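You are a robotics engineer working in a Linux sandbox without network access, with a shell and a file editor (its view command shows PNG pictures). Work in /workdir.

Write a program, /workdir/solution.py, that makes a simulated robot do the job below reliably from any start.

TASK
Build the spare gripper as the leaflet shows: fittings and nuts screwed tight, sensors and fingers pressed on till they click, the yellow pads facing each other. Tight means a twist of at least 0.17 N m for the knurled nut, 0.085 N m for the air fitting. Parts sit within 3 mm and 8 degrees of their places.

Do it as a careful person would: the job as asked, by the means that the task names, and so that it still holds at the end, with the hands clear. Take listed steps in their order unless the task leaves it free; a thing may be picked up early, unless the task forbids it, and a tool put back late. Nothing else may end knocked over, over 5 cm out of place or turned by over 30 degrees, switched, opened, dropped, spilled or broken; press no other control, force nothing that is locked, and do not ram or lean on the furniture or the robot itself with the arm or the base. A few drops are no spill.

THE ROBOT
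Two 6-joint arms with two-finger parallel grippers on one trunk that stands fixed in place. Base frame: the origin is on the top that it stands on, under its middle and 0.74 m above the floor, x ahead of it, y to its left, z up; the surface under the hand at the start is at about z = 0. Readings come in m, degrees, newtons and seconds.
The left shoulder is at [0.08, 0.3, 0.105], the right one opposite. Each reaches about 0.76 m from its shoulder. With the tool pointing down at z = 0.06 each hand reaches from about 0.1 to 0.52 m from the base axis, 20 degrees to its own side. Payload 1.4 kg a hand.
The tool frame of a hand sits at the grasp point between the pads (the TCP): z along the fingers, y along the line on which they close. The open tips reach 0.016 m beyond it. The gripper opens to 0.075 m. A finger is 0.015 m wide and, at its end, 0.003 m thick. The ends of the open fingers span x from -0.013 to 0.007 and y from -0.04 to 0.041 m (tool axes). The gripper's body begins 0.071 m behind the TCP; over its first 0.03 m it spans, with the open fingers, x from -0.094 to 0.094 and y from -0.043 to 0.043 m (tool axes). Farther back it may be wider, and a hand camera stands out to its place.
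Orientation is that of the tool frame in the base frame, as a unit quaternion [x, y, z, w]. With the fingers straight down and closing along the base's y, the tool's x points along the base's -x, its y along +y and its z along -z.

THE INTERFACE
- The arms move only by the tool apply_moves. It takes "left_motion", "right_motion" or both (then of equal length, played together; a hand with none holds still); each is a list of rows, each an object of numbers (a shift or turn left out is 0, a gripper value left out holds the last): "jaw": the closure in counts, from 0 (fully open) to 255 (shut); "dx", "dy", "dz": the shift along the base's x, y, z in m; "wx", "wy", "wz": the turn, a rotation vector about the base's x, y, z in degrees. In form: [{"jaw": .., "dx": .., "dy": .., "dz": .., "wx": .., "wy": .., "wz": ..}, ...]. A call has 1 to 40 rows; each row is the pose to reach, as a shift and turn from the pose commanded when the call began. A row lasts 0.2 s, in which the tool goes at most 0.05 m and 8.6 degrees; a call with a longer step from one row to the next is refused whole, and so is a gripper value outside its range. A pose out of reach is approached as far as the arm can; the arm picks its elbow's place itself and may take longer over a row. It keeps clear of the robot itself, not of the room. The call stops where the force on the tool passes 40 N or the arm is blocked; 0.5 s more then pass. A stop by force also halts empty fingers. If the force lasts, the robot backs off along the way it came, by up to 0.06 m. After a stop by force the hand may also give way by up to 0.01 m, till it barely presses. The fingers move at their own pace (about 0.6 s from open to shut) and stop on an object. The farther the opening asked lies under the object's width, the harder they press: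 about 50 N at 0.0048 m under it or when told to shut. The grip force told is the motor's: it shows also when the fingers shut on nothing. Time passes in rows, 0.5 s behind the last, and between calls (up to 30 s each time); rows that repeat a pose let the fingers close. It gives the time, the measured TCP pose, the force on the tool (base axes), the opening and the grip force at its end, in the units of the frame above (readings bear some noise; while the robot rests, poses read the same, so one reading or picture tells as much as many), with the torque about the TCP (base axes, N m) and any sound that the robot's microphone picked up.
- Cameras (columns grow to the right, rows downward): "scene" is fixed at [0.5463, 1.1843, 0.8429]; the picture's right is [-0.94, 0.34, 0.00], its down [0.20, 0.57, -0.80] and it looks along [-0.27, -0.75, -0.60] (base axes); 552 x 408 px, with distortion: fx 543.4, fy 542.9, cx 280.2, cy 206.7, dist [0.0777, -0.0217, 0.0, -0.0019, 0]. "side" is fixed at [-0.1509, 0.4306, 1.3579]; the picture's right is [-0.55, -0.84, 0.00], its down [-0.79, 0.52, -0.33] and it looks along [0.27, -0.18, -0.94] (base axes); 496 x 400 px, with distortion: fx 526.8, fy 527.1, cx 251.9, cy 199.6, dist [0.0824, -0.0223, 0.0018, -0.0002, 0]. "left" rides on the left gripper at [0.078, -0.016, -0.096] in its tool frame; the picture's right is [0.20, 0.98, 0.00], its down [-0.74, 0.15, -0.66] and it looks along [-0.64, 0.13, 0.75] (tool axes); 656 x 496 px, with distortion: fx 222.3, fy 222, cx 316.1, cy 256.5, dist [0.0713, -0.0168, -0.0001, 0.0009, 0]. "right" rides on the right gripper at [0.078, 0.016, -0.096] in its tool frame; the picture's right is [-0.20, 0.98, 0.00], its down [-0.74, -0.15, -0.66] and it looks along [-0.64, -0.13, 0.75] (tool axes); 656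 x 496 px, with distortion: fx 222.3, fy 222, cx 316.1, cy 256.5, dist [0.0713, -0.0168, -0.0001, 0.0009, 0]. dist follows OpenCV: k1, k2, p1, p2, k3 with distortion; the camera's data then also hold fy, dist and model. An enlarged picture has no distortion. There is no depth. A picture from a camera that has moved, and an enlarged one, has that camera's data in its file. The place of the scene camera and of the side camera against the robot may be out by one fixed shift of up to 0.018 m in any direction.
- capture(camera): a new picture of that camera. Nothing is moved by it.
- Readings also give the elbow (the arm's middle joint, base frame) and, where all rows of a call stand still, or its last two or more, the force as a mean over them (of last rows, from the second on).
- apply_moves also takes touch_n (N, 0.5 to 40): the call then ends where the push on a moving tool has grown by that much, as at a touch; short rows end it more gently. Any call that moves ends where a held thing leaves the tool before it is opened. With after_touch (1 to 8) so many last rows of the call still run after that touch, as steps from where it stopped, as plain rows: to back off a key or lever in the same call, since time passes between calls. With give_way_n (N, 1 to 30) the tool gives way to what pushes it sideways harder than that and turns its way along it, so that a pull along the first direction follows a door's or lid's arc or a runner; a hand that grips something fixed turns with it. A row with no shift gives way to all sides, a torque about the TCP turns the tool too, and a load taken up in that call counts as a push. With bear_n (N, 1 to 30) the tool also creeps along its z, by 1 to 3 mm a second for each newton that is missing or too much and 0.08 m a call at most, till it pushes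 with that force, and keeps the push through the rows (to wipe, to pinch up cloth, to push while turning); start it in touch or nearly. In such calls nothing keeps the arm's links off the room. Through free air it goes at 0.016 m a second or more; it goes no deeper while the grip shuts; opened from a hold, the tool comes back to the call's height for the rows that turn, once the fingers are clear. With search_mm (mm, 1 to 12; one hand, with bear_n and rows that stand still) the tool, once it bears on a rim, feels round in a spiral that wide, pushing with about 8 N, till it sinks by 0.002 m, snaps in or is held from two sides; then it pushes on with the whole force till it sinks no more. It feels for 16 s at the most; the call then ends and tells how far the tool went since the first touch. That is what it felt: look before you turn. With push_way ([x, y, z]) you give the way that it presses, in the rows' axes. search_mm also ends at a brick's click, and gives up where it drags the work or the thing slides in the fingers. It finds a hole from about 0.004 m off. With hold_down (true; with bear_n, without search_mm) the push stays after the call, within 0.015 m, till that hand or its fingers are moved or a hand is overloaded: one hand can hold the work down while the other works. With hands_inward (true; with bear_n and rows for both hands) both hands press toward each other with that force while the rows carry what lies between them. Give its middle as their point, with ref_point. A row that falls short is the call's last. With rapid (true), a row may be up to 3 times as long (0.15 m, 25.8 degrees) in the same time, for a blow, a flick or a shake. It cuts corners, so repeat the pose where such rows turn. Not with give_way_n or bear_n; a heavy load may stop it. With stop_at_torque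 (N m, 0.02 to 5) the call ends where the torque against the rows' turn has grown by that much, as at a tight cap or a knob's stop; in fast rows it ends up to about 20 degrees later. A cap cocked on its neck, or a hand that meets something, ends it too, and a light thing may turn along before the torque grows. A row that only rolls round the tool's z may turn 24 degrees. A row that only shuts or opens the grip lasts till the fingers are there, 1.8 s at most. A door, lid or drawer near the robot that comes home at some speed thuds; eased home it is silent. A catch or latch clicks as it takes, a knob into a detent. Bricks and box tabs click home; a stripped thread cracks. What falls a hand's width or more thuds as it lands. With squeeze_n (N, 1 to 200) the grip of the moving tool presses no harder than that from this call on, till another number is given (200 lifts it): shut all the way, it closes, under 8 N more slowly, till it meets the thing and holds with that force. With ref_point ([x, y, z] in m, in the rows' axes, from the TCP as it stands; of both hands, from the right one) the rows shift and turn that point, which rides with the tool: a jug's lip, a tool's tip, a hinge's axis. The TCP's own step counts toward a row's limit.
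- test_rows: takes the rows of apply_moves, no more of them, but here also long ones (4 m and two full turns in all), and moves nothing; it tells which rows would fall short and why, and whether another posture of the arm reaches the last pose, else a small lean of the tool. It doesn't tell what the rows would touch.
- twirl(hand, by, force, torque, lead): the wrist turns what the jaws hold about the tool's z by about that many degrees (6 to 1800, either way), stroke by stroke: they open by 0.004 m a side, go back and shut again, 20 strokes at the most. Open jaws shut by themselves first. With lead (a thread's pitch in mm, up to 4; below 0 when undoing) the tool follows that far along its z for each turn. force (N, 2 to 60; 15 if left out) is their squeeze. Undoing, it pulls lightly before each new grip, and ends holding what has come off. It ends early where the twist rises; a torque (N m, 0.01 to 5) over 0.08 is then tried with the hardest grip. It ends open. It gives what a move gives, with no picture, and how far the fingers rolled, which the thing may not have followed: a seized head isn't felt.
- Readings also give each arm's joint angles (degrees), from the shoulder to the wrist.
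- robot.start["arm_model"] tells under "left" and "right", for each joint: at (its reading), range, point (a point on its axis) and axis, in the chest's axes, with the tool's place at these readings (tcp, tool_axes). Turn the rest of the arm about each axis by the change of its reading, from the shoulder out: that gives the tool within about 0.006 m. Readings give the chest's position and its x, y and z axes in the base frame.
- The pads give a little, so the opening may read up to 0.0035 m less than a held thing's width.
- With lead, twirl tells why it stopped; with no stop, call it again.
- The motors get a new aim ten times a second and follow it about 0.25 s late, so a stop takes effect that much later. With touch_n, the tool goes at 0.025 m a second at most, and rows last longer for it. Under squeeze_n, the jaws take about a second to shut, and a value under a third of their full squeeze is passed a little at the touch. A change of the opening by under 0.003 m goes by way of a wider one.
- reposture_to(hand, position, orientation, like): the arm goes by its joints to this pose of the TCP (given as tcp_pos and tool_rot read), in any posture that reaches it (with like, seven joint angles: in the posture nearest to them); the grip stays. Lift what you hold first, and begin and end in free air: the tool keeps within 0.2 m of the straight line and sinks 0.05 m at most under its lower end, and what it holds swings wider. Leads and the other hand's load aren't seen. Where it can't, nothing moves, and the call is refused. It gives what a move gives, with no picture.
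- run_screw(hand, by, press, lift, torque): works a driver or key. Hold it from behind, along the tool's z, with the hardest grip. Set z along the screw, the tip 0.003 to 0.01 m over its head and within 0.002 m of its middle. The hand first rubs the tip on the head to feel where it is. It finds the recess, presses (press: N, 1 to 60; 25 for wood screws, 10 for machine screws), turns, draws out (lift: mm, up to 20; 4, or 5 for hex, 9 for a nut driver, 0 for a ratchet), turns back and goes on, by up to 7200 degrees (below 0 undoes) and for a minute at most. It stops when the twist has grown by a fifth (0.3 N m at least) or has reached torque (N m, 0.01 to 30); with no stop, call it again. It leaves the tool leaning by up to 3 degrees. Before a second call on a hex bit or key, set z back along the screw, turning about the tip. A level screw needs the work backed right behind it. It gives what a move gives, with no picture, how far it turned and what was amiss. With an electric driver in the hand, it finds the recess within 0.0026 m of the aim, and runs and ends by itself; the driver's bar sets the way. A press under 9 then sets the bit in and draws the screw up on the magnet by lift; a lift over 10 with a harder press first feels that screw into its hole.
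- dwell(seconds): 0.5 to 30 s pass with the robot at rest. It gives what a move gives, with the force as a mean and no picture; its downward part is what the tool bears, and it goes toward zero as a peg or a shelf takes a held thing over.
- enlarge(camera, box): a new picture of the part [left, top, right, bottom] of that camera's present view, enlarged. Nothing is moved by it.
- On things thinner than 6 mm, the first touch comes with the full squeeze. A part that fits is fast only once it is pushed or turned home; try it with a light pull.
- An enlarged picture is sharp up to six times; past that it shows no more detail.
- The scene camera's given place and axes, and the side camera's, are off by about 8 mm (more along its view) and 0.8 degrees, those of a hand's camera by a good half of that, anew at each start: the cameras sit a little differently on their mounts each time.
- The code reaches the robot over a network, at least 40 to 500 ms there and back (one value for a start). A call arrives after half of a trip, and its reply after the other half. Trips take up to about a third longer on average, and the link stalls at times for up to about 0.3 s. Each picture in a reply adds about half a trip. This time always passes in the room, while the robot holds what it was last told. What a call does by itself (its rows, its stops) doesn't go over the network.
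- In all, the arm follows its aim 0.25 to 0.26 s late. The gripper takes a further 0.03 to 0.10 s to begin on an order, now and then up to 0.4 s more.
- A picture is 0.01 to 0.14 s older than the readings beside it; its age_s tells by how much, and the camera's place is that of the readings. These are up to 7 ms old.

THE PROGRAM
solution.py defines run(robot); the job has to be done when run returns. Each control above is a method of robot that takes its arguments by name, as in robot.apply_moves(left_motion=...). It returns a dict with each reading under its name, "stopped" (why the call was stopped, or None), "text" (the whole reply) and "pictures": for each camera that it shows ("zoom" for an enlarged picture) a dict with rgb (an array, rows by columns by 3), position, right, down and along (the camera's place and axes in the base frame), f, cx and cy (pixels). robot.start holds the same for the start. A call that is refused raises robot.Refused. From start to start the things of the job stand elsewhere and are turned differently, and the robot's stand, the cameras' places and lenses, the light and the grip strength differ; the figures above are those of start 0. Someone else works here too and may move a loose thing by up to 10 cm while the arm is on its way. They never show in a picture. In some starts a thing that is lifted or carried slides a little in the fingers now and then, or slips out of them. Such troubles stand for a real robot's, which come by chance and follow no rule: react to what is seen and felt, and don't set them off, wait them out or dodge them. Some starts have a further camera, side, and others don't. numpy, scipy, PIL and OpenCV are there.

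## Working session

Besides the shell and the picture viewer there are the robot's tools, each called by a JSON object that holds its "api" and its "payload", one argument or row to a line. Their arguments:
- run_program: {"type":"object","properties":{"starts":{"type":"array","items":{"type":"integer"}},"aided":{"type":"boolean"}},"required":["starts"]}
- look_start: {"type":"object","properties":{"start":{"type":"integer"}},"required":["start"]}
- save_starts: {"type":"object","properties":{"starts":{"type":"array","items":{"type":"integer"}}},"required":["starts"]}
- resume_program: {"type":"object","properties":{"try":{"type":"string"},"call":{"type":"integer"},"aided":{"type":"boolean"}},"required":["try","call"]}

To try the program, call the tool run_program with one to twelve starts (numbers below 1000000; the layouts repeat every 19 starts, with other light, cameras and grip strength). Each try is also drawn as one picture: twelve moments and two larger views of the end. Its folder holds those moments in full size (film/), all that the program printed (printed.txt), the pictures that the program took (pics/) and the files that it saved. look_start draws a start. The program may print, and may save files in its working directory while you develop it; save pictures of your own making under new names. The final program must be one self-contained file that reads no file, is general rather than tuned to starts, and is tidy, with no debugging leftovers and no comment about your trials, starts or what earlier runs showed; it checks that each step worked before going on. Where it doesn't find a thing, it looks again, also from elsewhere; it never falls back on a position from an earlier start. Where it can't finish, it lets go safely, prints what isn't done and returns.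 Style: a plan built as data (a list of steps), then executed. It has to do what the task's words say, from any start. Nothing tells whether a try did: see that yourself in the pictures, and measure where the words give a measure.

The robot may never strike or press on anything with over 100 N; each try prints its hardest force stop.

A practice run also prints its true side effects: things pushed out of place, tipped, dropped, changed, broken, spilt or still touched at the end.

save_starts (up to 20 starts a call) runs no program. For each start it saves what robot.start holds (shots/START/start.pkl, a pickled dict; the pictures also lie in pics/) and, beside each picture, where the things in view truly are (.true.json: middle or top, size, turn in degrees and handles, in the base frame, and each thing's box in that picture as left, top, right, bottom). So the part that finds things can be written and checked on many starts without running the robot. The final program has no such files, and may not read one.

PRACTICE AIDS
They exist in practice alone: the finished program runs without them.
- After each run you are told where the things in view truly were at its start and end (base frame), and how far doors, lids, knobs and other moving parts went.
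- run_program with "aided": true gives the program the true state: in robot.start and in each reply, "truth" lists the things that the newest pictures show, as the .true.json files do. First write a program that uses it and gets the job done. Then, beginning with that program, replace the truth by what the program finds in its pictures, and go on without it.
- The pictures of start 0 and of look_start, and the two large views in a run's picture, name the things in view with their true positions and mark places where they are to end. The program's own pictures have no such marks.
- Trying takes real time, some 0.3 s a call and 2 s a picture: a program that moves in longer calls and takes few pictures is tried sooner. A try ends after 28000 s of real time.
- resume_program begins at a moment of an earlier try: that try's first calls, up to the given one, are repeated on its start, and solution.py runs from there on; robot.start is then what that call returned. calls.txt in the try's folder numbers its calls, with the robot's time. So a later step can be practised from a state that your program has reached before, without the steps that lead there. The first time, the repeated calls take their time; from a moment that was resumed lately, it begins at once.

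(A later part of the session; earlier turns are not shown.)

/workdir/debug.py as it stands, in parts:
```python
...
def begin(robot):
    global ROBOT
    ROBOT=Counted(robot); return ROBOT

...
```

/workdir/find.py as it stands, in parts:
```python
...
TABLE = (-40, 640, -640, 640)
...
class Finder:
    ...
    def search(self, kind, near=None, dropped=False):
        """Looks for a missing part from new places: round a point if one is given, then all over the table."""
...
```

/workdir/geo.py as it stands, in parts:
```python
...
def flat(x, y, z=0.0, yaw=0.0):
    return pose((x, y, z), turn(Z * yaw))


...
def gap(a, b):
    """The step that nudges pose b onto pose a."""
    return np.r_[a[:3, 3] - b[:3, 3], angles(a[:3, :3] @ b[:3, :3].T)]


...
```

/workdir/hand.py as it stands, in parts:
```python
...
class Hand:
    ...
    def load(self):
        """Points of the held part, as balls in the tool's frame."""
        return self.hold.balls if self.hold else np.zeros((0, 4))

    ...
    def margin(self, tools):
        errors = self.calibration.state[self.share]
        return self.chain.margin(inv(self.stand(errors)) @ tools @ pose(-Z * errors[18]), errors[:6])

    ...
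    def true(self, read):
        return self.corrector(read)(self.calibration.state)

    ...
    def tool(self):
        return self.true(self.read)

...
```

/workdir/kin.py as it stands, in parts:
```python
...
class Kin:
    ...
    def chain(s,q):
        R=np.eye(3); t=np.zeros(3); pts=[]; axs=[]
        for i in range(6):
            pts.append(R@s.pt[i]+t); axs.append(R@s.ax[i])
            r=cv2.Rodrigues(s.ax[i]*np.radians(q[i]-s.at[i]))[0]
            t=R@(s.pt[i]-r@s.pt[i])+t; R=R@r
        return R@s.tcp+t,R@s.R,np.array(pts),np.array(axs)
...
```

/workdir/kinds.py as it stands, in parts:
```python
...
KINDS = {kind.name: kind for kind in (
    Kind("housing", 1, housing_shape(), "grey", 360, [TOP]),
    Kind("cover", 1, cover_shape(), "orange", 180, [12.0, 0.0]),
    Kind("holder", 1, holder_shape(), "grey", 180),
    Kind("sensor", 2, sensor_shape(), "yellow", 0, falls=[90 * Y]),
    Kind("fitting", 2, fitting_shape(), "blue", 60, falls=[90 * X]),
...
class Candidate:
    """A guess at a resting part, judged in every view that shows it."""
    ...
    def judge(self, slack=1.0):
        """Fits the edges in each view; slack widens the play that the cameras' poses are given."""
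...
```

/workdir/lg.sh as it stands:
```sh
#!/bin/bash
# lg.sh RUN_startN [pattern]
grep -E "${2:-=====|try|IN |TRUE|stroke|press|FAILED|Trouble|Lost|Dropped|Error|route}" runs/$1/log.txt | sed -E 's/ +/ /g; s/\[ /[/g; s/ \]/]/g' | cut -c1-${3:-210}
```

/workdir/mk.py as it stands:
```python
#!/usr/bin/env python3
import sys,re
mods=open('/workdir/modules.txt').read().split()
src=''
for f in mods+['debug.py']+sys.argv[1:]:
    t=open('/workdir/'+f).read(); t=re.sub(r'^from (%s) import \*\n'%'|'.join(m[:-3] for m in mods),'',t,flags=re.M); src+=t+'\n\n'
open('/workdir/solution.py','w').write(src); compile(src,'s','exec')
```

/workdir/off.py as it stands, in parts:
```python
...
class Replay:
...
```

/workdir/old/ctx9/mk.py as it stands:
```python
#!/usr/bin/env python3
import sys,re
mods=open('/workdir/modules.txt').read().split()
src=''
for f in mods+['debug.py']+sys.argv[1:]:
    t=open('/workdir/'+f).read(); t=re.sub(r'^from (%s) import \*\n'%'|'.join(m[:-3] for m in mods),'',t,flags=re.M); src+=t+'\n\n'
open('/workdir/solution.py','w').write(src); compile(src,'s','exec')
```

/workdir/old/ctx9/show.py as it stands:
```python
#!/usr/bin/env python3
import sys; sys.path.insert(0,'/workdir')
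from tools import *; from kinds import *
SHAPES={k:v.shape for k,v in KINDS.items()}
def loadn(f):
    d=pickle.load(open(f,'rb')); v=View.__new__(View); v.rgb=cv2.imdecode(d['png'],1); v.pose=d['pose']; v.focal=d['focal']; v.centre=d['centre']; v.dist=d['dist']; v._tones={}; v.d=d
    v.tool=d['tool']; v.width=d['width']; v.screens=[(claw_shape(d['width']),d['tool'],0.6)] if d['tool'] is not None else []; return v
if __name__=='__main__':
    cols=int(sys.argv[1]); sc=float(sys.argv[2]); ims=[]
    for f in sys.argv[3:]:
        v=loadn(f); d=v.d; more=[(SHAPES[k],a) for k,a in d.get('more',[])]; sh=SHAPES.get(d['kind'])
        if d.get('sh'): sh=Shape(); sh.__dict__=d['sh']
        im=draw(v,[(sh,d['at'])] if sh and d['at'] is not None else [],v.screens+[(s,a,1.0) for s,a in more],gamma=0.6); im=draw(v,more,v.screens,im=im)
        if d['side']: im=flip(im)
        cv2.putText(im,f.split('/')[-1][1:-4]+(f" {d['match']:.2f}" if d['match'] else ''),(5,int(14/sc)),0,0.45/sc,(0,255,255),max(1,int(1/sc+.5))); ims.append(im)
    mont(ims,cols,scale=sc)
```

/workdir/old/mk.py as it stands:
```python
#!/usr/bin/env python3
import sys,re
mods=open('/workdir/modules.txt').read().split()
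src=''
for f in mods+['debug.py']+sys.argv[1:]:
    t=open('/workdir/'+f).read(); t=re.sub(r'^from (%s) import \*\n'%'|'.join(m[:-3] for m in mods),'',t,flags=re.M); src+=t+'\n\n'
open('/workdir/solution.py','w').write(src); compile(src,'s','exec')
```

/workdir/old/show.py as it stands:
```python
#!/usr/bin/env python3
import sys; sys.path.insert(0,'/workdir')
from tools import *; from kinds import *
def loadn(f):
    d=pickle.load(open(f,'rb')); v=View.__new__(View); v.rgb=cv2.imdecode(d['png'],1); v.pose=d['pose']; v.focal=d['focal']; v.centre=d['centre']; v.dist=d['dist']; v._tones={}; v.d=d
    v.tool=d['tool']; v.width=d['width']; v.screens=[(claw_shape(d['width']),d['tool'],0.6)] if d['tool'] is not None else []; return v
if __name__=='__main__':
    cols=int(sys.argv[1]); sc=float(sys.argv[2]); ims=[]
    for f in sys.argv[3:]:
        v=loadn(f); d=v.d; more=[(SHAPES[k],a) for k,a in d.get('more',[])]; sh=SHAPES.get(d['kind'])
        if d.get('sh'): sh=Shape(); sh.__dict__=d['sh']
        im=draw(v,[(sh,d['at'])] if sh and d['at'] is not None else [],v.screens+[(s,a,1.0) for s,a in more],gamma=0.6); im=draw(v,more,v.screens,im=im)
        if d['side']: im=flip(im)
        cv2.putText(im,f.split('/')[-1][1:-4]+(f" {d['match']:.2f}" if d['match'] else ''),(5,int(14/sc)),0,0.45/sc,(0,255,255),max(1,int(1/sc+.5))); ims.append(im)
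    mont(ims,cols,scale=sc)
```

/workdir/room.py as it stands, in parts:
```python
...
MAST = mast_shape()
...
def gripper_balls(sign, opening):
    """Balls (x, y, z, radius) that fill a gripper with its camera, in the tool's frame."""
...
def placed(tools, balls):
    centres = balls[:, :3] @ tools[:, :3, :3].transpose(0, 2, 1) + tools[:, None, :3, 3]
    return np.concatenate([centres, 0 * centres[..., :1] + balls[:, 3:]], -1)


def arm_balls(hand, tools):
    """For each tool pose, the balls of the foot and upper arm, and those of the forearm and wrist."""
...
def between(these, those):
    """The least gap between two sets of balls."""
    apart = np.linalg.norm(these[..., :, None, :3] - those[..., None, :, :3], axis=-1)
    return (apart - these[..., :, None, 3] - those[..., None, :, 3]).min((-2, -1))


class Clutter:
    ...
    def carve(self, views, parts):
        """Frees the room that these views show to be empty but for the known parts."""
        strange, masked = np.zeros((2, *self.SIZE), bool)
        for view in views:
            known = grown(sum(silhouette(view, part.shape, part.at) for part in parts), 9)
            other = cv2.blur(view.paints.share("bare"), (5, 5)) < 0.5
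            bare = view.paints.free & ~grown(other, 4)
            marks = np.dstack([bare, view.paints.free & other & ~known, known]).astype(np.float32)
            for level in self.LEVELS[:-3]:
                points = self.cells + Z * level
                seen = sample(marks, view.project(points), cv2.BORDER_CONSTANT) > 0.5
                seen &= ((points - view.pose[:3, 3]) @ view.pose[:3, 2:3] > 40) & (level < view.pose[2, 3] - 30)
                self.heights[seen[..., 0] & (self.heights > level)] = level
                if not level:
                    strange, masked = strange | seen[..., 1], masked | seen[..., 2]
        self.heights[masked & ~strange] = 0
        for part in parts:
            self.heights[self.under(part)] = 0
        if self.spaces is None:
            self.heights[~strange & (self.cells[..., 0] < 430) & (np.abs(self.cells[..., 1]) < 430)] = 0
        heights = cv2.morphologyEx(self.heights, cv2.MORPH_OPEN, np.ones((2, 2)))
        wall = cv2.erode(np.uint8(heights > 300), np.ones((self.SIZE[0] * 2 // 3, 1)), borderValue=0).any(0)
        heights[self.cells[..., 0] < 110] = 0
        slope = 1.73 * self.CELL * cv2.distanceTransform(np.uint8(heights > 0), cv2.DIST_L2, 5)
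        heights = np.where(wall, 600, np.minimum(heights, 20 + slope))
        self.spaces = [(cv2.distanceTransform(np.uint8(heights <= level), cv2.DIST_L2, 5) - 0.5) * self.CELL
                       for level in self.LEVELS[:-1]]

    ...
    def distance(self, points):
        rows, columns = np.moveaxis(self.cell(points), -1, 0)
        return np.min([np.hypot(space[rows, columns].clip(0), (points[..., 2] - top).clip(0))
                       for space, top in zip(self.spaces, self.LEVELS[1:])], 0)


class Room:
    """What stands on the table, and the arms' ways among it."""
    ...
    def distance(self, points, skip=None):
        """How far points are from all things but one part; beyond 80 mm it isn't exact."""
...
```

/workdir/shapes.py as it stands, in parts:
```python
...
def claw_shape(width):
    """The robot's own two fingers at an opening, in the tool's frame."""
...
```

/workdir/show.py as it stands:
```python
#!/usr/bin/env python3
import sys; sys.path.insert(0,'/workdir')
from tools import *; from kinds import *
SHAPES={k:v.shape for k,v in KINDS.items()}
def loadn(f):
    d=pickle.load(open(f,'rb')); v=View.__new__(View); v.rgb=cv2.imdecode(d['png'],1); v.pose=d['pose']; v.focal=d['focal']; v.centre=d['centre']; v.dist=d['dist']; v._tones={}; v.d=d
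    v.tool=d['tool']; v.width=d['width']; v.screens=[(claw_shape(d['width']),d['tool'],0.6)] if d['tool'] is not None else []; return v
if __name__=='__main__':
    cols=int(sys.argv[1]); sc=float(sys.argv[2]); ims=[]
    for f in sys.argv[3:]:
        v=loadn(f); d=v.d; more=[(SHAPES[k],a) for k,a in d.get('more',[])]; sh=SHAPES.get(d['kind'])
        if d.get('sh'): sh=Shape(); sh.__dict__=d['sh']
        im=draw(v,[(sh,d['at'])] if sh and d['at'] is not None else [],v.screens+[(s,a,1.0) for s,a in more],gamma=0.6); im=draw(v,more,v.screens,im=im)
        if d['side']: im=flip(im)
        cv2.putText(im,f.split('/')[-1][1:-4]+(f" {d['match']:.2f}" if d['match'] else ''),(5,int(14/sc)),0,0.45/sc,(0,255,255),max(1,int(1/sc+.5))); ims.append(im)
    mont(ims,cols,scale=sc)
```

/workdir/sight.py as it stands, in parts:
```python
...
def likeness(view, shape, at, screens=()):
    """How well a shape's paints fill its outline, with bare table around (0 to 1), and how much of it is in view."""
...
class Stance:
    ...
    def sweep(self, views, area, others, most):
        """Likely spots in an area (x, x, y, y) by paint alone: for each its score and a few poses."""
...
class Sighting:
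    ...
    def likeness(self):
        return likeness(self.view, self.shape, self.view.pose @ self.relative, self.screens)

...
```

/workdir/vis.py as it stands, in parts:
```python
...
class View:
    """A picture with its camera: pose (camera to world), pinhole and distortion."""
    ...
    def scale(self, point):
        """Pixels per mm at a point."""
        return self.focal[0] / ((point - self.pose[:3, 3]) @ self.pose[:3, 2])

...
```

View /workdir/v/a.png

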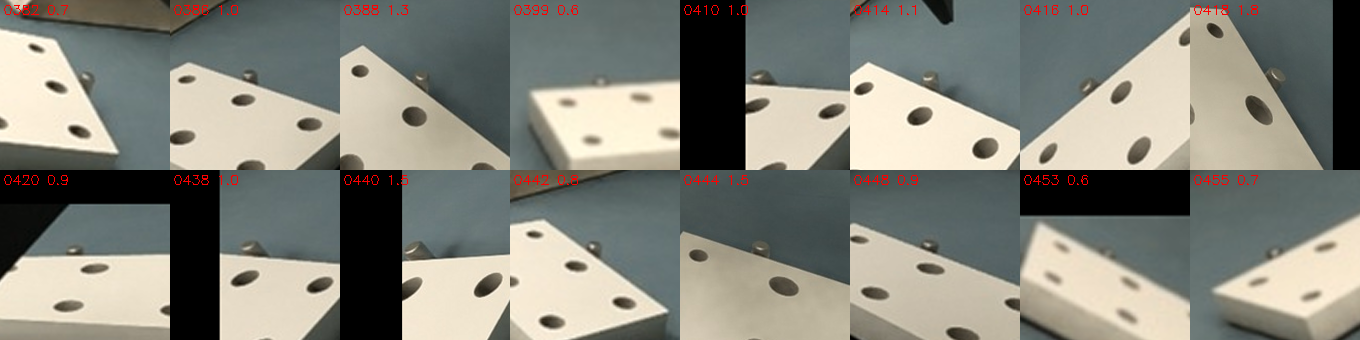

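```bash
cd /workdir && ./lg.sh 027_start103 "found (dow|hold|hous)" 130; ./lg.sh 027_start103 "." 170 | awk '/===== second dowel/,/===== cover/' | grep -vE "travel|CHECKPOINT" | cut -c1-175 | head -60; python3 - <<'EOF'
import json,glob
for f in sorted(glob.glob('/workdir/shots/8/**/*.true.json',recursive=True)):
    d=json.load(open(f)); T=d if isinstance(d,list) else d.get('things',d)
    print(f[-22:],[(t['name'][:5],t['centre'][:2]) for t in T if t['name'] in('dowel pin',)],[t['name'] for t in T if t['name'] not in ('gripper housing','pinion','gripper cover','toothed jaw','dowel pin','gripper finger','knurled nut','air fitting','jaw sensor')])
EOF
```

```text
[38 50s] found holder 0 [304.33 -320.58 13.] 90 0.81 true [-1.3 0.6] yaw -90.0 tilt 0
[38 50s] found housing 0 [178.34 -6.55 34.98] 19 0.61 true [-1.3 -1.5] yaw 19.0 tilt 0
[38 50s] found dowel 0 [341.23 -450.66 14.] 0 0.53 true [-1.2 1.7] yaw 164.0 tilt 0
[400 606s] found dowel 0 [324.44 573.13 14.] 0 0.51 true [-75.4 -575.1] yaw -119.0 tilt 0
[456 717s] found dowel 1 [332.62 412.25 5.] -87 0.49 true [-83.6 -414.3] yaw -119.0 tilt 0
[512 846s] found dowel 1 [360.05 404.21 5.] 1 0.49 true [-111.1 -406.2] yaw -119.0 tilt 0
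[601 1006s] found dowel 0 [363.31 -382.28 14.] 1 0.48 true [-3.3 2.3] yaw 11.0 tilt 0
[341 481s] ===== second dowel pin cpu 83
[400 606s] found dowel 0 [324.44 573.13 14.] 0 0.51 true [-75.4 -575.1] yaw -119.0 tilt 0
[402 620s] see dowel [-3.11 -1.29 -1.32 -0.02 -0.37 0.44] 0.35 0.07
[402 620s] TROUBLE the dowel isn't where it was in ['mount', 'fetch', 'pick', 'see']
[456 717s] found dowel 1 [332.62 412.25 5.] -87 0.49 true [-83.6 -414.3] yaw -119.0 tilt 0
[458 738s] see dowel [0.48 -8.97 -0.79 0.21 0.03 3.77] 0.26 0.29
[458 738s] TROUBLE the dowel isn't where it was in ['mount', 'fetch', 'pick', 'see']
[512 846s] found dowel 1 [360.05 404.21 5.] 1 0.49 true [-111.1 -406.2] yaw -119.0 tilt 0
[514 864s] see dowel [-9.03 -2.05 3.42 -0. -0.19 -1.47] 0.4 0.45
[514 864s] route left 84.4 lean 90 [240.1 144.9 5.]
[517 868s] TROUBLE the left hand doesn't get to its place in ['mount', 'fetch', 'pick', 'settle']
[521 874s] see dowel [-4.73 -0.19 5.46 0. -0.2 0.2] 0.44 0.47
[521 874s] route left 110.9 lean 90 [240.1 144.9 5.]
[525 879s] STOP left stops so far: 1, the hardest at 43 N | stopped in row 2 (left hand): the force on the tool passed its limit at 43 N (the readings are from after the 
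[526 879s] see dowel [4.49 2.03 0.71 -0. 0.03 0.3] 0.49 0.41
[529 882s] STOP left stops so far: 2, the hardest at 47 N | stopped in row 2 (left hand): the force on the tool passed its limit at 47 N (the readings are from after the 
[531 884s] TROUBLE the left hand doesn't get to its place in ['mount', 'fetch', 'pick', 'settle']
[535 890s] see dowel [5.06 -6.53 2.53 0. -0.11 1.8] 0.42 0.47
[535 890s] route left 119.2 lean 90 [240.1 144.9 5.]
[540 895s] see dowel [0.65 -3.9 0.66 -0. -0.09 -2.37] 0.39 0.33
[545 900s] at grasp [0.26 -2.32 -7.32 -0.76 -0.11 0.13] true [-111.3 -397.7] yaw -119.0 tilt 0
[546 901s] missed p [370.37 391.6 24.84] lag [2.9 -0.9 27.] f [0.6 -0.8 35.9] tq [-0.01 0.18 0.05] w 0.0 g 40 stops so far: 2, the hardest at 47 N
[547 902s] TROUBLE the dowel isn't where it was in ['mount', 'fetch', 'pick', '__init__']
[601 1006s] found dowel 0 [363.31 -382.28 14.] 1 0.48 true [-3.3 2.3] yaw 11.0 tilt 0
[604 1023s] see dowel [-3.18 -0.87 -1.5 -0.3 0.21 -0.27] 0.48 0.54
[604 1023s] route right 2.1 lean 0 None
[607 1026s] see dowel [-0.7 0.18 0.69 -0.55 -0.39 -0.49] 0.68 0.31
[608 1027s] at grasp [0.13 -0.33 0.43 -0.21 -0.26 -0.15] true [-1. 2.8] yaw 11.0 tilt 0
[609 1028s] gripped p [361.02 -383.38 33.38] lag [0.4 -0.2 0.2] f [1.8 -0.3 2.8] tq [0.02 -0.01 -0.01] w 8.6 g 59 stops so far: 2, the hardest at 47 N
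[612 1030s] held 0.35 news [0.2 0.29 -1.98 0.32 -2.37 -0.01] surprise 3.6 taken [0. 0. 0. 0. 0. 0.]
[614 1036s] housing [-1.22 3.83 1.58 0.62 -0.45 0.24] 0.59
[614 1036s] held 0.54 news [-0.14 -0.04 -1.27 -0.15 -1.96 -0.01] surprise 1.4 taken [-0.4 -0.09 -0.05 -0.21 -0.58 -0.02]
[620 1042s] housing [1.15 -0.39 -0.21 -0.02 -0.05 -0.17] 0.57
[620 1042s] held 0.72 news [0.03 0.02 -1.48 -0.31 -2.07 -0.01] surprise 1.8 taken [-0.44 -0.1 -0.05 -0.26 -0.7 -0.04]
[620 1042s] range dowel -0.47 [-3.14 4.83 11.53]
[624 1046s] housing [0.25 -0.6 0.36 -0.01 0.03 -0.08] 0.59
[624 1046s] held 0.7 news [-0.16 -0.02 -1.17 -0.16 -2.05 -0.01] surprise 1.7 taken [-0.45 -0.1 -0.04 -0.22 -0.73 -0.03]
[628 1051s] try 0 settled [-0.27 -0.45 -0.44] landed [-0.52 0.34 4.1] end [0.08 0.84 -0.31 0.34 0.08 -0.08] f [0.8 1.3 2.6] 
[633 1056s] housing [-0.79 0.05 0.45 -0.02 0. 0.17] 0.6
[633 1056s] CHECK dowel [-0.19 0.04 -0.08] 0.56 TRUE [0.2 0.5 0.] yaw 42 tilt 0 H [0.177, -0.009] 18.0
[633 1056s] ===== cover cpu 248
ics/000_left.true.json [('dowel', [0.36, -0.38]), ('dowel', [0.34, -0.449])] ['pin holder']
cs/000_right.true.json [('dowel', [0.36, -0.38]), ('dowel', [0.34, -0.449])] ['pin holder']
cs/000_scene.true.json [('dowel', [0.36, -0.38]), ('dowel', [0.34, -0.449])] ['pin holder']
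ics/000_side.true.json [('dowel', [0.36, -0.38]), ('dowel', [0.34, -0.449])] ['pin holder']
```

```bash
cd /workdir && R=runs/027_start; ./show.py 5 0.42 ${R}103/n0402_see.pkl ${R}103/n0458_see.pkl ${R}103/n0514_see.pkl ${R}103/n0526_see.pkl ${R}103/n0540_see.pkl ${R}103/n0604_see.pkl ${R}103/n0607_see.pkl ${R}100/n0350_see.pkl ${R}100/n0353_see.pkl ${R}103/n0612_held.pkl; for s in 101 102 104 105 106 107 108 110; do grep -hE "see dowel|found dowel" ${R}$s/log.txt | sed -E 's/.*found dowel.* (0\.[0-9]+) true.*/F\1/; s/.*\] ([0-9.]+) ([0-9.]+)$/\1,\2/' | tr '\n' ' '; echo; done
```

```text
F0.55 F0.52 0.45,0.6 0.59,0.52 0.49,0.58 0.64,0.46 
F0.6 F0.59 0.39,0.52 0.62,0.52 0.47,0.6 0.62,0.45 
F0.59 F0.55 0.5,0.64 0.63,0.17 0.49,0.58 0.47,0.54 0.43,0.57 0.65,0.62 
F0.61 F0.55 0.36,0.49 0.77,0.21 0.44,0.54 0.41,0.48 
F0.68 F0.63 0.53,0.62 0.68,0.5 0.57,0.59 0.72,0.23 
F0.54 F0.58 0.38,0.54 0.63,0.66 0.46,0.55 0.43,0.5 
F0.62 F0.56 0.36,0.52 0.64,0.43 0.48,0.6 0.65,0.43 
F0.65 F0.63 0.45,0.6 0.6,0.65 0.38,0.53 0.56,0.49 
```

View /workdir/v/a.png

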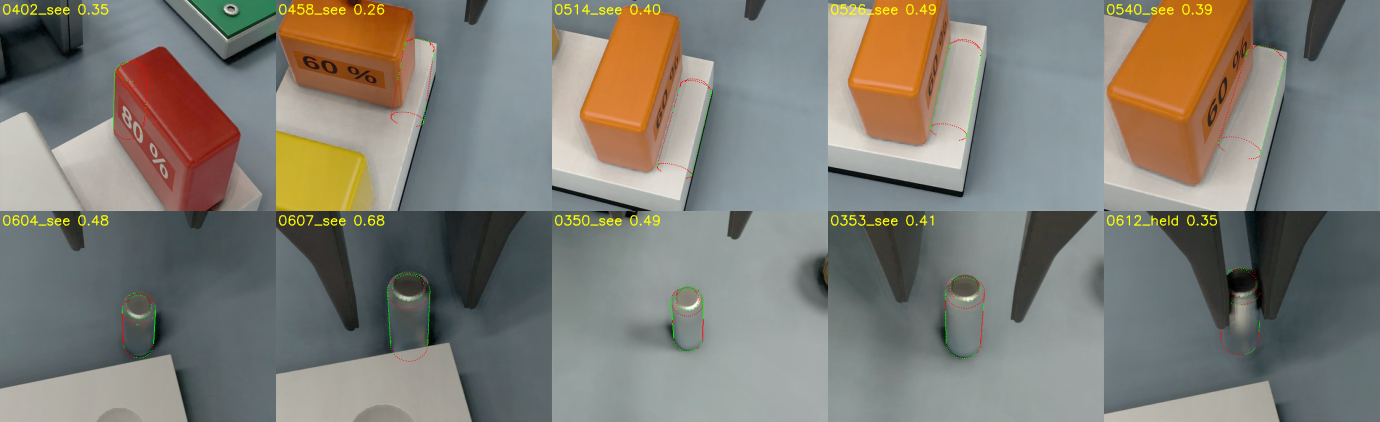

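```bash
cd /workdir && cat off.py; cat r21.sh; cat t21.py | head -40; cat > t56.py <<'EOF'
import sys,glob,time
from off import *
import show
def overviews(B,d,lo,hi):
    vs=[]
    for f in sorted(glob.glob(d+'/n*_over.pkl')):
        if lo<=int(f[-13:-9])<hi:
            v=show.loadn(f); w=View.__new__(View); w.__dict__=v.__dict__; w.hand=[h for h in B.room.hands if h.side==v.d['side']][0]; w.screens=[(claw_shape(round(v.width)),v.tool,0.6)]; w.name=f[-13:-9]; vs.append(w)
    return vs
if __name__=='__main__':
  for s,P,rounds in ((100,(489,-106),((377,407),(407,436),(436,466))),(103,(360,-380),((341,401),(402,457),(458,513),(547,602)))):
    d=f'runs/027_start{s}'; B=load(d+'/ck_6.pk'); K=KINDS['dowel']
    for lo,hi in rounds:
        vs=overviews(B,d,lo,hi); sp=K.stances[0].sweep(vs,TABLE,B.room.parts,20)
        near_=[(i,round(float(sc),2)) for i,(sc,p) in enumerate(sp) if np.linalg.norm(p[0][:2,3]-P)<10]
        c=Candidate(K,K.stances[0],flat(*P),vs,B.room.parts); w0=c.worth
        if c.views: c.judge()
        print(s,len(vs),'sweep',near_,'of',len(sp),round(float(sp[-1][0]),2),'pre %.2f judged %.2f'%(w0,c.worth),[(x.view.name,round(x.view.scale(c.middle),1),round(x.match,2),round(x.likeness[0],2),round(x.seen,2)) for x in getattr(c,'sightings',[])])
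EOF
OMP_NUM_THREADS=1 python3 t56.py | sed 's/np.float64//g; s/np.float32//g; s/[()]//g'
```

```text
# offline: exec the built solution in this namespace
import os; os.environ['OMP_NUM_THREADS']='1'
exec(compile(open('/workdir/solution.py').read(),'solution.py','exec'),globals())
import glob
class _R: n=0; t=0; truth=None; truths=[[]]
ROBOT=_R(); QUIET=[True]
def say(*a):
    if not QUIET[0]: print(*a)
def note(*a,**k): pass
class Pk2(Pk):
    def persistent_id(s,o):
        if type(o).__name__=='Replay': return ('robot',)
        if isinstance(o,type) and globals().get(o.__name__) is o and o.__module__=='off': return ('cls',o.__name__)
        return super().persistent_id(o)
def load(path): return Up(open(path,'rb')).load()
def unpack(r): return {**r,'pictures':{k:{**p,'rgb':cv2.imdecode(p['png'],1)} for k,p in r['pictures'].items()}}
class Replay:
    def __init__(s,i):
        d=pickle.load(open(sorted(glob.glob(f'/workdir/runs/*_start{i}/survey.pkl'))[-1],'rb')); s.start=unpack(d['start']); s.log=d['log']; s.i=0
    def __getattr__(s,name):
        def call(**kw):
            n,k,r=s.log[s.i]; s.i+=1; assert n==name,(n,name); return unpack(r)
        return call
def surveyed(i):
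    R=Replay(i); B=Builder(R); views=[]
    for h in B.room.hands:
        for j in range(7):
            while R.log[R.i][0]=='apply_moves' and (j or R.log[R.i+1][0]=='apply_moves' and R.log[R.i+2][0]=='apply_moves'): h.take(R.apply_moves())
            if j==0:
                if R.log[R.i+1][0]=='apply_moves': h.take(R.apply_moves())
                h.aim=h.read; h.find_camera()
            views.append(h.look())
        h.table=table_colour(views[-7:]); h.reply=None
    B.finder.calibrate(views); B.finder.take_stock(views,TABLE); return B
export OMP_NUM_THREADS=1; (python3 t21.py 0 1 2 3 4 5 6 7 8 9 > v/o1.txt 2>&1 &  python3 t21.py 10 11 12 13 14 15 16 17 18 > v/o2.txt 2>&1; wait); cat v/o1.txt v/o2.txt | sed -E 's/\(d999,y[0-9]*\)//; s/ [a-z]{3}(6|7|8)[0-9]( |$)/ /g; s/ [a-z]{3}(6|7|8)[0-9]( |$)/ /g;s/ [a-z]{3}(6|7|8)[0-9]( |$)/ /g;s/ [a-z]{3}(6|7|8)[0-9]( |$)/ /g'
from replay import *
from find import *
import sys,time
builtins.say=builtins.true_gap=lambda *a:None
def setup(i):
    hands,cal,views=survey(i); room=Room.__new__(Room); room.calibration=cal; room.hands=list(hands.values()); room.parts=[]; room.clutter=Clutter()
    return room,views
if __name__=='__main__':
  for i in map(int,sys.argv[1:]):
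    room,views=setup(i); T=true_things(i); F=Finder(room)
    t=time.time(); F.calibrate(views); t1=time.time()
    pickle.dump((room.calibration.state,room.calibration.spread),open(f'v/cal{i}.pk','wb'))
    F.take_stock(views,TABLE); out=[]; used=set()
    for p in room.parts:
        if p.kind is REST: continue
        d,j=min((np.linalg.norm(carry(a,p.kind.middle*(tilt<45))[:2]-p.middle[:2]),j) for j,(k,a,tilt) in enumerate(T) if k==p.kind.name) if any(k==p.kind.name for k,_,_ in T) else (999,-1)
        yaw=abs(wrap(yaw_of(T[j][1])-yaw_of(p.at),p.kind.period)) if p.kind.period>60 and p.stance.upright else 0
        if d<15: used.add(j)
        out.append(f"{p.kind.name[:3]}{'' if p.stance.upright else '~'}{100*p.worth:.0f}"+(f'(d{d:.0f},y{yaw:.0f})' if d>5 or yaw>6 else ''))
    print(i,f'{t1-t:.0f}+{time.time()-t1:.0f}s',*out,'MISSED',[(k,a[:2,3].round().astype(int).tolist()) for j,(k,a,_) in enumerate(T) if j not in used],flush=True)Traceback (most recent call last):
  File "/workdir/t56.py", line 14, in <module>
    vs=overviews(B,d,lo,hi); sp=K.stances[0].sweep(vs,TABLE,B.room.parts,20)
  File "/workdir/t56.py", line 8, in overviews
    v=show.loadn(f); w=View.__new__(View); w.__dict__=v.__dict__; w.hand=[h for h in B.room.hands if h.side==v.d['side']][0]; w.screens=[(claw_shape(round(v.width)),v.tool,0.6)]; w.name=f[-13:-9]; vs.append(w)
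                                                                                     ^^^^^^
AttributeError: 'tuple' object has no attribute 'room'
```

```bash
cd /workdir && sed -i "s|B=load(d+'/ck_6.pk')|B=load(d+'/ck_6.pk')[1]|" t56.py && OMP_NUM_THREADS=1 python3 t56.py | sed 's/np.float64//g; s/np.float32//g; s/[()]//g'
```

```text
100 13 sweep [12, 0.36] of 20 0.34 pre 0.39 judged 0.37 ['0388', 1.3, 0.42, 0.47, 0.39]
100 14 sweep [6, 0.39] of 20 0.36 pre 0.49 judged 0.45 ['0414', 1.1, 0.55, 0.46, 0.41, '0418', 1.7, 0.43, 0.61, 0.39]
100 14 sweep [11, 0.38] of 20 0.37 pre 0.43 judged 0.51 ['0440', 1.5, 0.65, 0.56, 0.45, '0438', 1.0, 0.58, 0.57, 0.35, '0444', 1.5, 0.52, 0.59, 0.28]
103 28 sweep [5, 0.49] of 20 0.39 pre 0.37 judged 0.41 ['0349', 1.9, 0.43, 0.39, 1.0, '0379', 1.1, 0.66, 0.42, 0.76, '0375', 1.2, 0.69, 0.49, 0.58, '0347', 1.1, 0.54, 0.22, 0.83, '0388', 0.7, 0.46, 0.07, 1.0]
103 25 sweep [12, 0.45] of 20 0.41 pre 0.33 judged 0.48 ['0433', 2.2, 0.5, 0.55, 1.0, '0431', 1.1, 0.61, 0.4, 0.85, '0444', 0.8, 0.36, 0.18, 0.74]
103 25 sweep [6, 0.5] of 20 0.4 pre 0.42 judged 0.44 ['0493', 1.8, 0.47, 0.44, 1.0, '0489', 1.1, 0.55, 0.36, 0.58, '0491', 2.3, 0.56, 0.35, 0.53]
103 25 sweep [3, 0.53] of 20 0.42 pre 0.42 judged 0.45 ['0580', 1.8, 0.43, 0.37, 1.0, '0576', 2.3, 0.61, 0.6, 0.55, '0578', 1.2, 0.55, 0.42, 0.49]
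```

```bash
cd /workdir && for f in $(grep -l "left the fingers" runs/*/log.txt); do echo $f; grep -B5 -A3 "left the fingers" $f | sed -E 's/ +/ /g; s/\[ /[/g; s/ \]/]/g' | cut -c1-140; done | head -60; grep -h "held" runs/027*/log.txt | awk '{for(i=1;i<=NF;i++) if($i=="surprise" && $(i+1)>25) print}' | sed -E 's/ +/ /g; s/\[ /[/g; s/ \]/]/g' | cut -c1-150 | head -20
```

```text
runs/027_start102/log.txt
[490 703s] at grasp [-0.49 0.71 -0.92 -0.37 0.51 -0.21] true [3.1 -3.8] yaw 149.0 tilt 0
[491 705s] gripped p [354.34 510.1 39.68] lag [-0.3 -0.4 -0.8] f [-1. -1.9 -0.7] tq [0.04 -0.03 -0.02] w 8.3 g 59 
[494 707s] held 0.46 news [-1.75 -0.64 0.65 1.7 -0.99 0.78] surprise 8.2 taken [-1.58 -0.43 0.42 1.04 -0.69 0.59]
[494 707s] travel left 7 2.0 [269.37 153.87 100.87]
[495 710s] STOP left stopped in row 7 (left hand): the held thing left the tool; the commanded pose is now the measured one
[495 710s] TROUBLE the rack has left the fingers in ['mount', 'fetch', 'approach', 'travel', 'swing', 'play']
[497 713s] travel left 1 71.1 [304.37 342.18 184.82]
[499 716s] travel left 1 54.2 [409.41 397.39 156.27]
[501 720s] travel left 1 46.2 [277.25 425.33 101.38]
runs/027_start110/log.txt
[520 758s] at grasp [0.19 0.16 -2.35 0.25 0.31 0.03] true [2.1 3.3] yaw 32.0 tilt 0
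[521 760s] gripped p [282.33 -399.76 25.41] lag [-0.4 0.6 0.2] f [0. 0. 0.2] tq [-0.01 0.03 -0.02] w 22.8 g 57 
[524 763s] held 0.73 news [-2.21 -0.7 2.01 0.58 -1.63 -0.] surprise 4.1 taken [-0.69 -0.24 0.02 0.05 -1.03 -0.02]
[524 763s] travel right 1 6.5 [189.62 -60.05 51.37]
[526 767s] held 0.7 news [-2.54 -0.8 2.39 0.64 -1.54 -0.] surprise 4.6 taken [-0.78 -0.27 0.04 0.04 -0.93 -0.02]
[528 771s] TROUBLE the nut has left the fingers in ['mount', 'fetch', 'set_down', 'shift', 'play']
[530 773s] travel right 1 11.4 [227.88 -206.34 185.62]
[532 777s] travel right 1 24.0 [153.9 -114.8 147.1]
[534 780s] travel right 1 17.7 [225. -320. 165.]
[199 322s] held 0.57 news [-2.61 1.72 -1.05 -2.81 -2.32 -0.33] surprise 36.4 taken [-1. 1.12 -3.45 -2.07 -2.53 -1.2]
[401 499s] held 0.5 news [-2.07 1.25 1.51 -4.51 0.33 0.13] surprise 31.2 taken [-1.91 0.97 1.16 -3.49 0.55 0.19]
[372 571s] held 0.55 news [4.87 -0.3 -3.78 -1.28 3.52 -2.29] surprise 25.8 taken [3.07 -0.27 -0.76 -0.67 2.71 -1.65]
[376 575s] held 0.56 news [5.17 -0.53 -4.41 -0.93 3.46 -2.07] surprise 29.4 taken [3.12 -0.33 -0.87 -0.63 2.8 -1.6]
[308 478s] held 0.62 news [-5.28 -1.51 -0.46 2.37 -1.63 0.01] surprise 32.3 taken [-3.67 -1.03 -2.84 1.92 -1.72 0.18]
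[383 573s] held 0.46 news [-1.49 1.36 1.05 -4.31 4.11 -0.58] surprise 32.4 taken [-1.34 1.05 0.65 -3.05 4.02 -0.55]
[385 579s] held 0.51 news [-0.03 0.38 -0.59 -2.19 10.36 -0.63] surprise 25.3 taken [-1.73 0.25 0.26 -1.05 2.03 -0.1]
```

```bash
cd /workdir && for s in 105 106 110; do echo "-- $s"; grep -B3 -A2 "STOP.*body" runs/027_start$s/log.txt | sed -E 's/ +/ /g; s/\[ /[/g; s/ \]/]/g' | cut -c1-230 | head -22; done; grep -h "found housing" runs/027_start{105,106,110}/log.txt
```

```text
-- 105
[758 1135s] stroke 105 288 [2.08 1.77 5.25] [0. 1.5 -1.2] 0.07 False TRUE [0.3 0.2 5.] yaw 56 tilt 0 H [0.247, 0.297] -22.0
[760 1136s] housing [0.62 0.44 0. 0.38 -0.04 -0.08] 0.57
[762 1140s] housing [-0.19 -0.22 0.24 -0.61 0.03 0.06] 0.53
[764 1143s] STOP left left hand out of reach, approached as far as the arm can: row 1 (row 1: the arm would meet the robot's body; short by 0.003 m and 1.0 degrees)
[767 1148s] stroke 105 393 [1.59 1.2 4.16] [-2.5 3.6 0.9] 0.04 False TRUE [0.3 0.2 5.] yaw -49 tilt 0 H [0.247, 0.297] -22.0
[769 1149s] housing [-0.14 -0.18 -0.8 0.51 -0.06 -0.05] 0.57
[770 1153s] STOP left left hand out of reach, approached as far as the arm can: row 7 (row 7: the arm would meet the robot's body; short by 0.0 m and 3.0 degrees)
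[771 1153s] housing [0.16 -0.06 2.11 -1.44 -1.17 0.09] 0.51
[776 1163s] stroke 100 492 [2.46 1.54 4.12] [-0.1 -0.3 -0.4] 0.01 False TRUE [0.3 0.2 5.] yaw -150 tilt 0 H [0.247, 0.297] -22.0
[778 1164s] housing [0.09 0.28 -1.59 1.43 1.09 -0.05] 0.55
[780 1168s] housing [-0.36 -0.48 1.16 -1.17 -1.3 0.02] 0.53
[782 1170s] STOP left left hand out of reach, approached as far as the arm can: row 1 (row 1: the arm would meet the robot's body; short by 0.002 m and 3.0 degrees)
[783 1171s] STOP left left hand out of reach, approached as far as the arm can: row 1 (row 1: the arm would meet the robot's body; short by 0.002 m and 3.0 degrees)
[785 1176s] stroke 100 591 [1.94 1.01 4.2] [-1.4 2.2 -0.5] 0.04 False TRUE [0.3 0.2 4.] yaw 111 tilt 0 H [0.247, 0.297] -22.0
[787 1177s] housing [-0.02 0.88 -1.09 1.23 1.22 0.27] 0.55
--
[794 1190s] stroke 100 691 [2.49 1.61 4.03] [-1. 0.4 1.1] 0.0 False TRUE [0.7 -0.7 4.] yaw 10 tilt 0 H [0.247, 0.297] -22.0
[796 1191s] housing [0.36 0.36 -1.63 1.73 0.7 -0.05] 0.57
[798 1194s] housing [-0.37 0.35 1.5 -1.36 -1.33 0.14] 0.51
[799 1196s] STOP left left hand out of reach, approached as far as the arm can: row 1 (row 1: the arm would meet the robot's body; short by 0.003 m and 2.0 degrees)
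[801 1198s] STOP left left hand out of reach, approached as far as the arm can: row 1 (row 1: the arm would meet the robot's body; short by 0.003 m and 2.0 degrees)
[803 1203s] stroke 100 790 [2.41 1.18 3.5] [2.1 0.8 2.5] 0.1 False TRUE [0.3 0.2 4.] yaw -90 tilt 0 H [0.247, 0.297] -22.0
-- 106
[774 1239s] travel left 18 -0.5 [149.74 346.48 84.06]
[776 1247s] see finger [-1.93 0.5 0.96 0.06 0.4 -0.18] 0.84 0.78
[776 1247s] route left 23.7 lean 25 None
[780 1253s] STOP left left hand out of reach, approached as far as the arm can: row 3 (row 3: the arm would meet the robot's body; short by 0.004 m and 0.0 degrees)
[781 1253s] see finger [-0.34 -0.38 1.17 0.19 0.3 0.31] 0.71 0.64
[786 1259s] at grasp [-1.63 -0.49 -0.84 -0.18 0.43 0.39] true [1.1 2.5] yaw 158.0 tilt 0
-- 110
[1022 1555s] travel left 13 2.0 [188.84 273.01 84.93]
[1024 1562s] see finger [-0.72 -0.91 0.28 -0.31 0.23 -0.46] 0.78 0.8
[1024 1562s] route left 2.7 lean 7 None
[1026 1565s] STOP left left hand out of reach, approached as far as the arm can: row 2 (row 2: the arm would meet the robot's body; short by 0.006 m and 0.0 degrees)
[1027 1565s] see finger [0.12 -0.09 0.69 -0.36 0.19 -0.12] 0.72 0.78
[1028 1567s] STOP left left hand out of reach, approached as far as the arm can: row 1 (row 1: the arm would meet the robot's body; short by 0.015 m and 0.0 degrees)
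[1029 1568s] STOP left left hand out of reach, approached as far as the arm can: row 1 (row 1: the arm would meet the robot's body; short by 0.015 m and 0.0 degrees)
[1030 1569s] STOP left left hand out of reach, approached as far as the arm can: row 1 (row 1: the arm would meet the robot's body; short by 0.014 m and 0.0 degrees)
[1031 1570s] STOP left left hand out of reach, approached as far as the arm can: row 1 (row 1: the arm would meet the robot's body; short by 0.014 m and 0.0 degrees)
[1032 1571s] STOP left left hand out of reach, approached as far as the arm can: row 1 (row 1: the arm would meet the robot's body; short by 0.014 m and 0.0 degrees)
[1032 1571s] TROUBLE the left hand doesn't get to its place in ['mount', 'fetch', 'pick', 'settle']
[1034 1573s] travel left 1 2.0 [188.46 271.94 84.93]
[1036 1575s] see finger [-0.42 0.01 0.32 -0.33 0.23 0.09] 0.78 0.8
[1036 1575s] route left 22.8 lean 7 None
[1038 1578s] STOP left left hand out of reach, approached as far as the arm can: row 2 (row 2: the arm would meet the robot's body; short by 0.009 m and 0.0 degrees)
[1039 1578s] see finger [-0.22 0.29 0.62 -0.29 0.21 -0.07] 0.72 0.78
[1040 1580s] STOP left left hand out of reach, approached as far as the arm can: row 1 (row 1: the arm would meet the robot's body; short by 0.015 m and 0.0 degrees)
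[1041 1581s] STOP left left hand out of reach, approached as far as the arm can: row 1 (row 1: the arm would meet the robot's body; short by 0.015 m and 0.0 degrees)
[1042 1582s] STOP left left hand out of reach, approached as far as the arm can: row 1 (row 1: the arm would meet the robot's body; short by 0.015 m and 0.0 degrees)
[1043 1583s] STOP left left hand out of reach, approached as far as the arm can: row 1 (row 1: the arm would meet the robot's body; short by 0.015 m and 0.0 degrees)
[1044 1584s] STOP left left hand out of reach, approached as far as the arm can: row 1 (row 1: the arm would meet the robot's body; short by 0.015 m and 0.0 degrees)
[1044 1584s] TROUBLE the left hand doesn't get to its place in ['mount', 'fetch', 'pick', 'settle']
[38 58s] found housing 0 [247.6  296.28  34.98] -21 0.71 true [2.4 0.7] yaw -21.0 tilt 0
[38 59s] found housing 0 [314.09 103.44  34.98] -81 0.67 true [-0.1  2.6] yaw -81.0 tilt 0
[38 56s] found housing 0 [358.11   2.62  34.97] 64 0.61 true [-0.1  1.4] yaw 64.0 tilt 0
```

```bash
cd /workdir && cat > x6.py <<'EOF'
def run(robot):
    robot=begin(robot); room=Room(robot); rng=np.random.default_rng(1); out=[]
    for hand in room.hands:
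        for c in range(40):
            while True:
                pol=rng.uniform((-125,70,15,-35,0,-115),(125,250,130,25,0,115),(200,6)); pol[:,0]=rng.uniform(-120,120)+rng.uniform(-15,15,200); pol[:,4]=rng.normal(0,8,200)*(rng.random(200)<.3)
                tools=np.array([hand.chain.tool(p) for p in pol]); ok=hand.chain.margin(tools)>2
                if ok.sum()>10: break
            w=75 if c%2 else 35
            for p,t in list(zip(pol[ok],tools[ok]))[:5]:
                mid=hand.chain.tool((p[0],300,150,p[3],0,p[5])); pre=hand.chain.tool((0,300,150,0,0,p[5]/2))
                rows=[dict(zip(("dx","dy","dz","wx","wy","wz"),map(float,gap(x,hand.read)/(1000,1000,1000,1,1,1))),jaw=int(255*(1-w/75))) for x in (pre,mid,t)]
                try: r=robot.test_rows(**{hand.side+'_motion':rows}); txt=r['text']
                except robot.Refused as e: txt='REF '+str(e)
                out.append((hand.side,p,t,w,txt))
    pickle.dump(out,open('self.pk','wb')); print(out[0][-1][:300])
EOF
./mk.py x6.py
```

```text
(no output)
```

{"api": "run_program", "payload": {
  "starts": [0],
  "aided": true
}}

```text
start 0: the program ran to its end; ended at 91 s after 400 calls; force stops 0; side effects: none; picture: runs/028_start0/film.png
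truly, at the start (base frame, m): gripper housing middle [0.363, 0.182, 0.03], turned -91.0 degrees; pinion middle [0.295, 0.058, 0.013], turned 160.0 degrees; gripper cover middle [0.439, 0.409, 0.016], turned -98.0 degrees; toothed jaw middle [0.187, 0.452, 0.018], turned -20.0 degrees; dowel pin middle [0.23, -0.189, 0.014], turned 55.0 degrees; toothed jaw middle [0.483, 0.263, 0.018], turned -89.0 degrees; dowel pin middle [0.2, -0.091, 0.014], turned 20.0 degrees; gripper finger middle [0.429, 0.571, 0.034], turned -34.0 degrees; knurled nut middle [0.298, -0.066, 0.009], turned 117.0 degrees; air fitting middle [0.251, 0.104, 0.018], turned -146.0 degrees; jaw sensor middle [0.501, 0.181, 0.024], turned 33.0 degrees; gripper finger middle [0.34, 0.368, 0.034], turned 63.0 degrees; knurled nut middle [0.226, 0.21, 0.009], turned 99.0 degrees; air fitting middle [0.526, -0.066, 0.018], turned 160.0 degrees; jaw sensor middle [0.386, 0.047, 0.024], turned 122.0 degrees; cover rest middle [0.439, 0.409, 0.006], turned -98.0 degrees
truly, at the end (base frame, m): gripper housing middle [0.363, 0.182, 0.03], turned -91.0 degrees; pinion middle [0.295, 0.058, 0.013], turned 160.0 degrees; gripper cover middle [0.439, 0.409, 0.016], turned -98.0 degrees; toothed jaw middle [0.187, 0.452, 0.018], turned -20.0 degrees; dowel pin middle [0.23, -0.189, 0.014], turned 55.0 degrees; toothed jaw middle [0.483, 0.263, 0.018], turned -89.0 degrees; dowel pin middle [0.2, -0.091, 0.014], turned 20.0 degrees; gripper finger middle [0.429, 0.571, 0.034], turned -34.0 degrees; knurled nut middle [0.298, -0.066, 0.009], turned 117.0 degrees; air fitting middle [0.251, 0.104, 0.018], turned -146.0 degrees; jaw sensor middle [0.501, 0.181, 0.024], turned 33.0 degrees; gripper finger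 middle [0.34, 0.368, 0.034], turned 63.0 degrees; knurled nut middle [0.226, 0.21, 0.009], turned 99.0 degrees; air fitting middle [0.526, -0.066, 0.018], turned 160.0 degrees; jaw sensor middle [0.386, 0.047, 0.024], turned 122.0 degrees; cover rest middle [0.439, 0.409, 0.006], turned -98.0 degrees
left hand would fall short: row 2 (row 2: joint 4 at its end (1 is at the shoulder); short by 0.064 m and 24.0 degrees; another posture of the arm reaches the last pose)
```

```bash
cd /workdir && cat > t57.py <<'EOF'
from off import *
import re,collections
D=pickle.load(open('runs/028_start0/self.pk','rb')); R=Replay(0); room=Room(R); H={h.side:h for h in room.hands}
print(collections.Counter(re.sub(r'[\d.]+ (m|deg)','',t)[:150] for *_,t in D).most_common(7))
rows=[]
for side,p,t,w,txt in D:
    h=H[side]; bad=bool(re.search(r'row 3: the arm would meet',txt)); other='row 3' in txt and not bad
    if other: continue
    base,fore=arm_balls(h,t[None]); g=placed(t[None],gripper_balls(h.sign,w))
    m=re.search(r"row 3: the arm would meet[^;]*; short by ([\d.]+) m",txt)
    mast=(MAST.distance(np.r_[g[0],fore[0]][:,:3])-np.r_[g[0],fore[0]][:,3]).min()
    rows.append((bad,between(g[:,::2],base)[0],between(g[:,:2],base[:,:3])[0],between(g[:,:2],base[:,3:])[0],between(g[:,2:],base[:,:3])[0],between(g[:,2:],base[:,3:])[0],mast,float(m.group(1))*1000 if m else 0,*p,w))
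rows=np.array(rows); print(len(rows),rows[:,0].sum())
for lo in range(-30,60,10):
    k=(rows[:,1]>=lo)&(rows[:,1]<lo+10); print(lo,k.sum(),rows[k,0].sum())
b=rows[(rows[:,0]>0)&(rows[:,1]>5)]; print(b[np.argsort(-b[:,1])][:22,1:].round().astype(int))
print(H['left'].chain.foot,H['left'].chain.shoulder,H['left'].chain.limits)
EOF
python3 t57.py
```

```text
[('every row is in reach', 212), ('left hand would fall short: row 2, 3 (row 2: joint 4 at its end (1 is at the shoulder); short by  and rees; no clear posture reaches the last pose fro', 24), ('right hand would fall short: row 2, 3 (row 2: joint 4 at its end (1 is at the shoulder); short by  and rees; no clear posture reaches the last pose fr', 21), ("right hand would fall short: row 3 (row 3: the arm would meet the robot's body; short by  and rees; no clear posture reaches the last pose from here; ", 18), ("left hand would fall short: row 3 (row 3: the arm would meet the robot's body; short by  and rees; no clear posture reaches the last pose from here)", 15), ('left hand would fall short: row 2 (row 2: joint 4 at its end (1 is at the shoulder); short by  and rees; another posture of the arm reaches the last p', 14), ("left hand would fall short: row 3 (row 3: the arm would meet the robot's body; short by  and rees; no clear posture reaches the last pose from here; i", 12)]
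400 58.0
-30 24 14.0
-20 17 8.0
-10 16 7.0
0 27 4.0
10 25 4.0
20 28 1.0
30 26 1.0
40 27 1.0
50 26 0.0
[[ 174  174  184  168  184  -35   69  -97  245  123  -27   -9   54   35]
 [ 118  127  144  112  129    2   16  -80  214   42  -21    0   59   75]
 [  43   59   76   28   45   75    6   74  140   41  -13    0  -57   35]
 [  35   75   92   28   45  160    5   76  154   60    0    2   61   35]
 [  26   26   37   35   52  193   18   76  173   43    5    0   28   35]
 [  15   60   77    8   25  120   14   17  149   44    8    0  -58   35]
 [  15   99  110   14   31  167    5  -30   84  118   -9    0  -77   35]
 [  14   14   31   25   42  145   13 -105  133   22  -16   -5   44   35]
 [  12   77   50   12   29   96    5   76  134  125    2    0   43   35]
 [   5   98  115    5   22  228    4    2  130   15   -3    0  111   75]]
[ 60.1 299.9   0. ] (np.float64(20.000999975001257), np.float64(105.2)) [[-125.    125.  ]
 [ -88.    118.  ]
 [ -11.79  161.21]
 [-254.19  -78.19]
 [ -88.03   87.97]
 [-118.05  117.95]]
```

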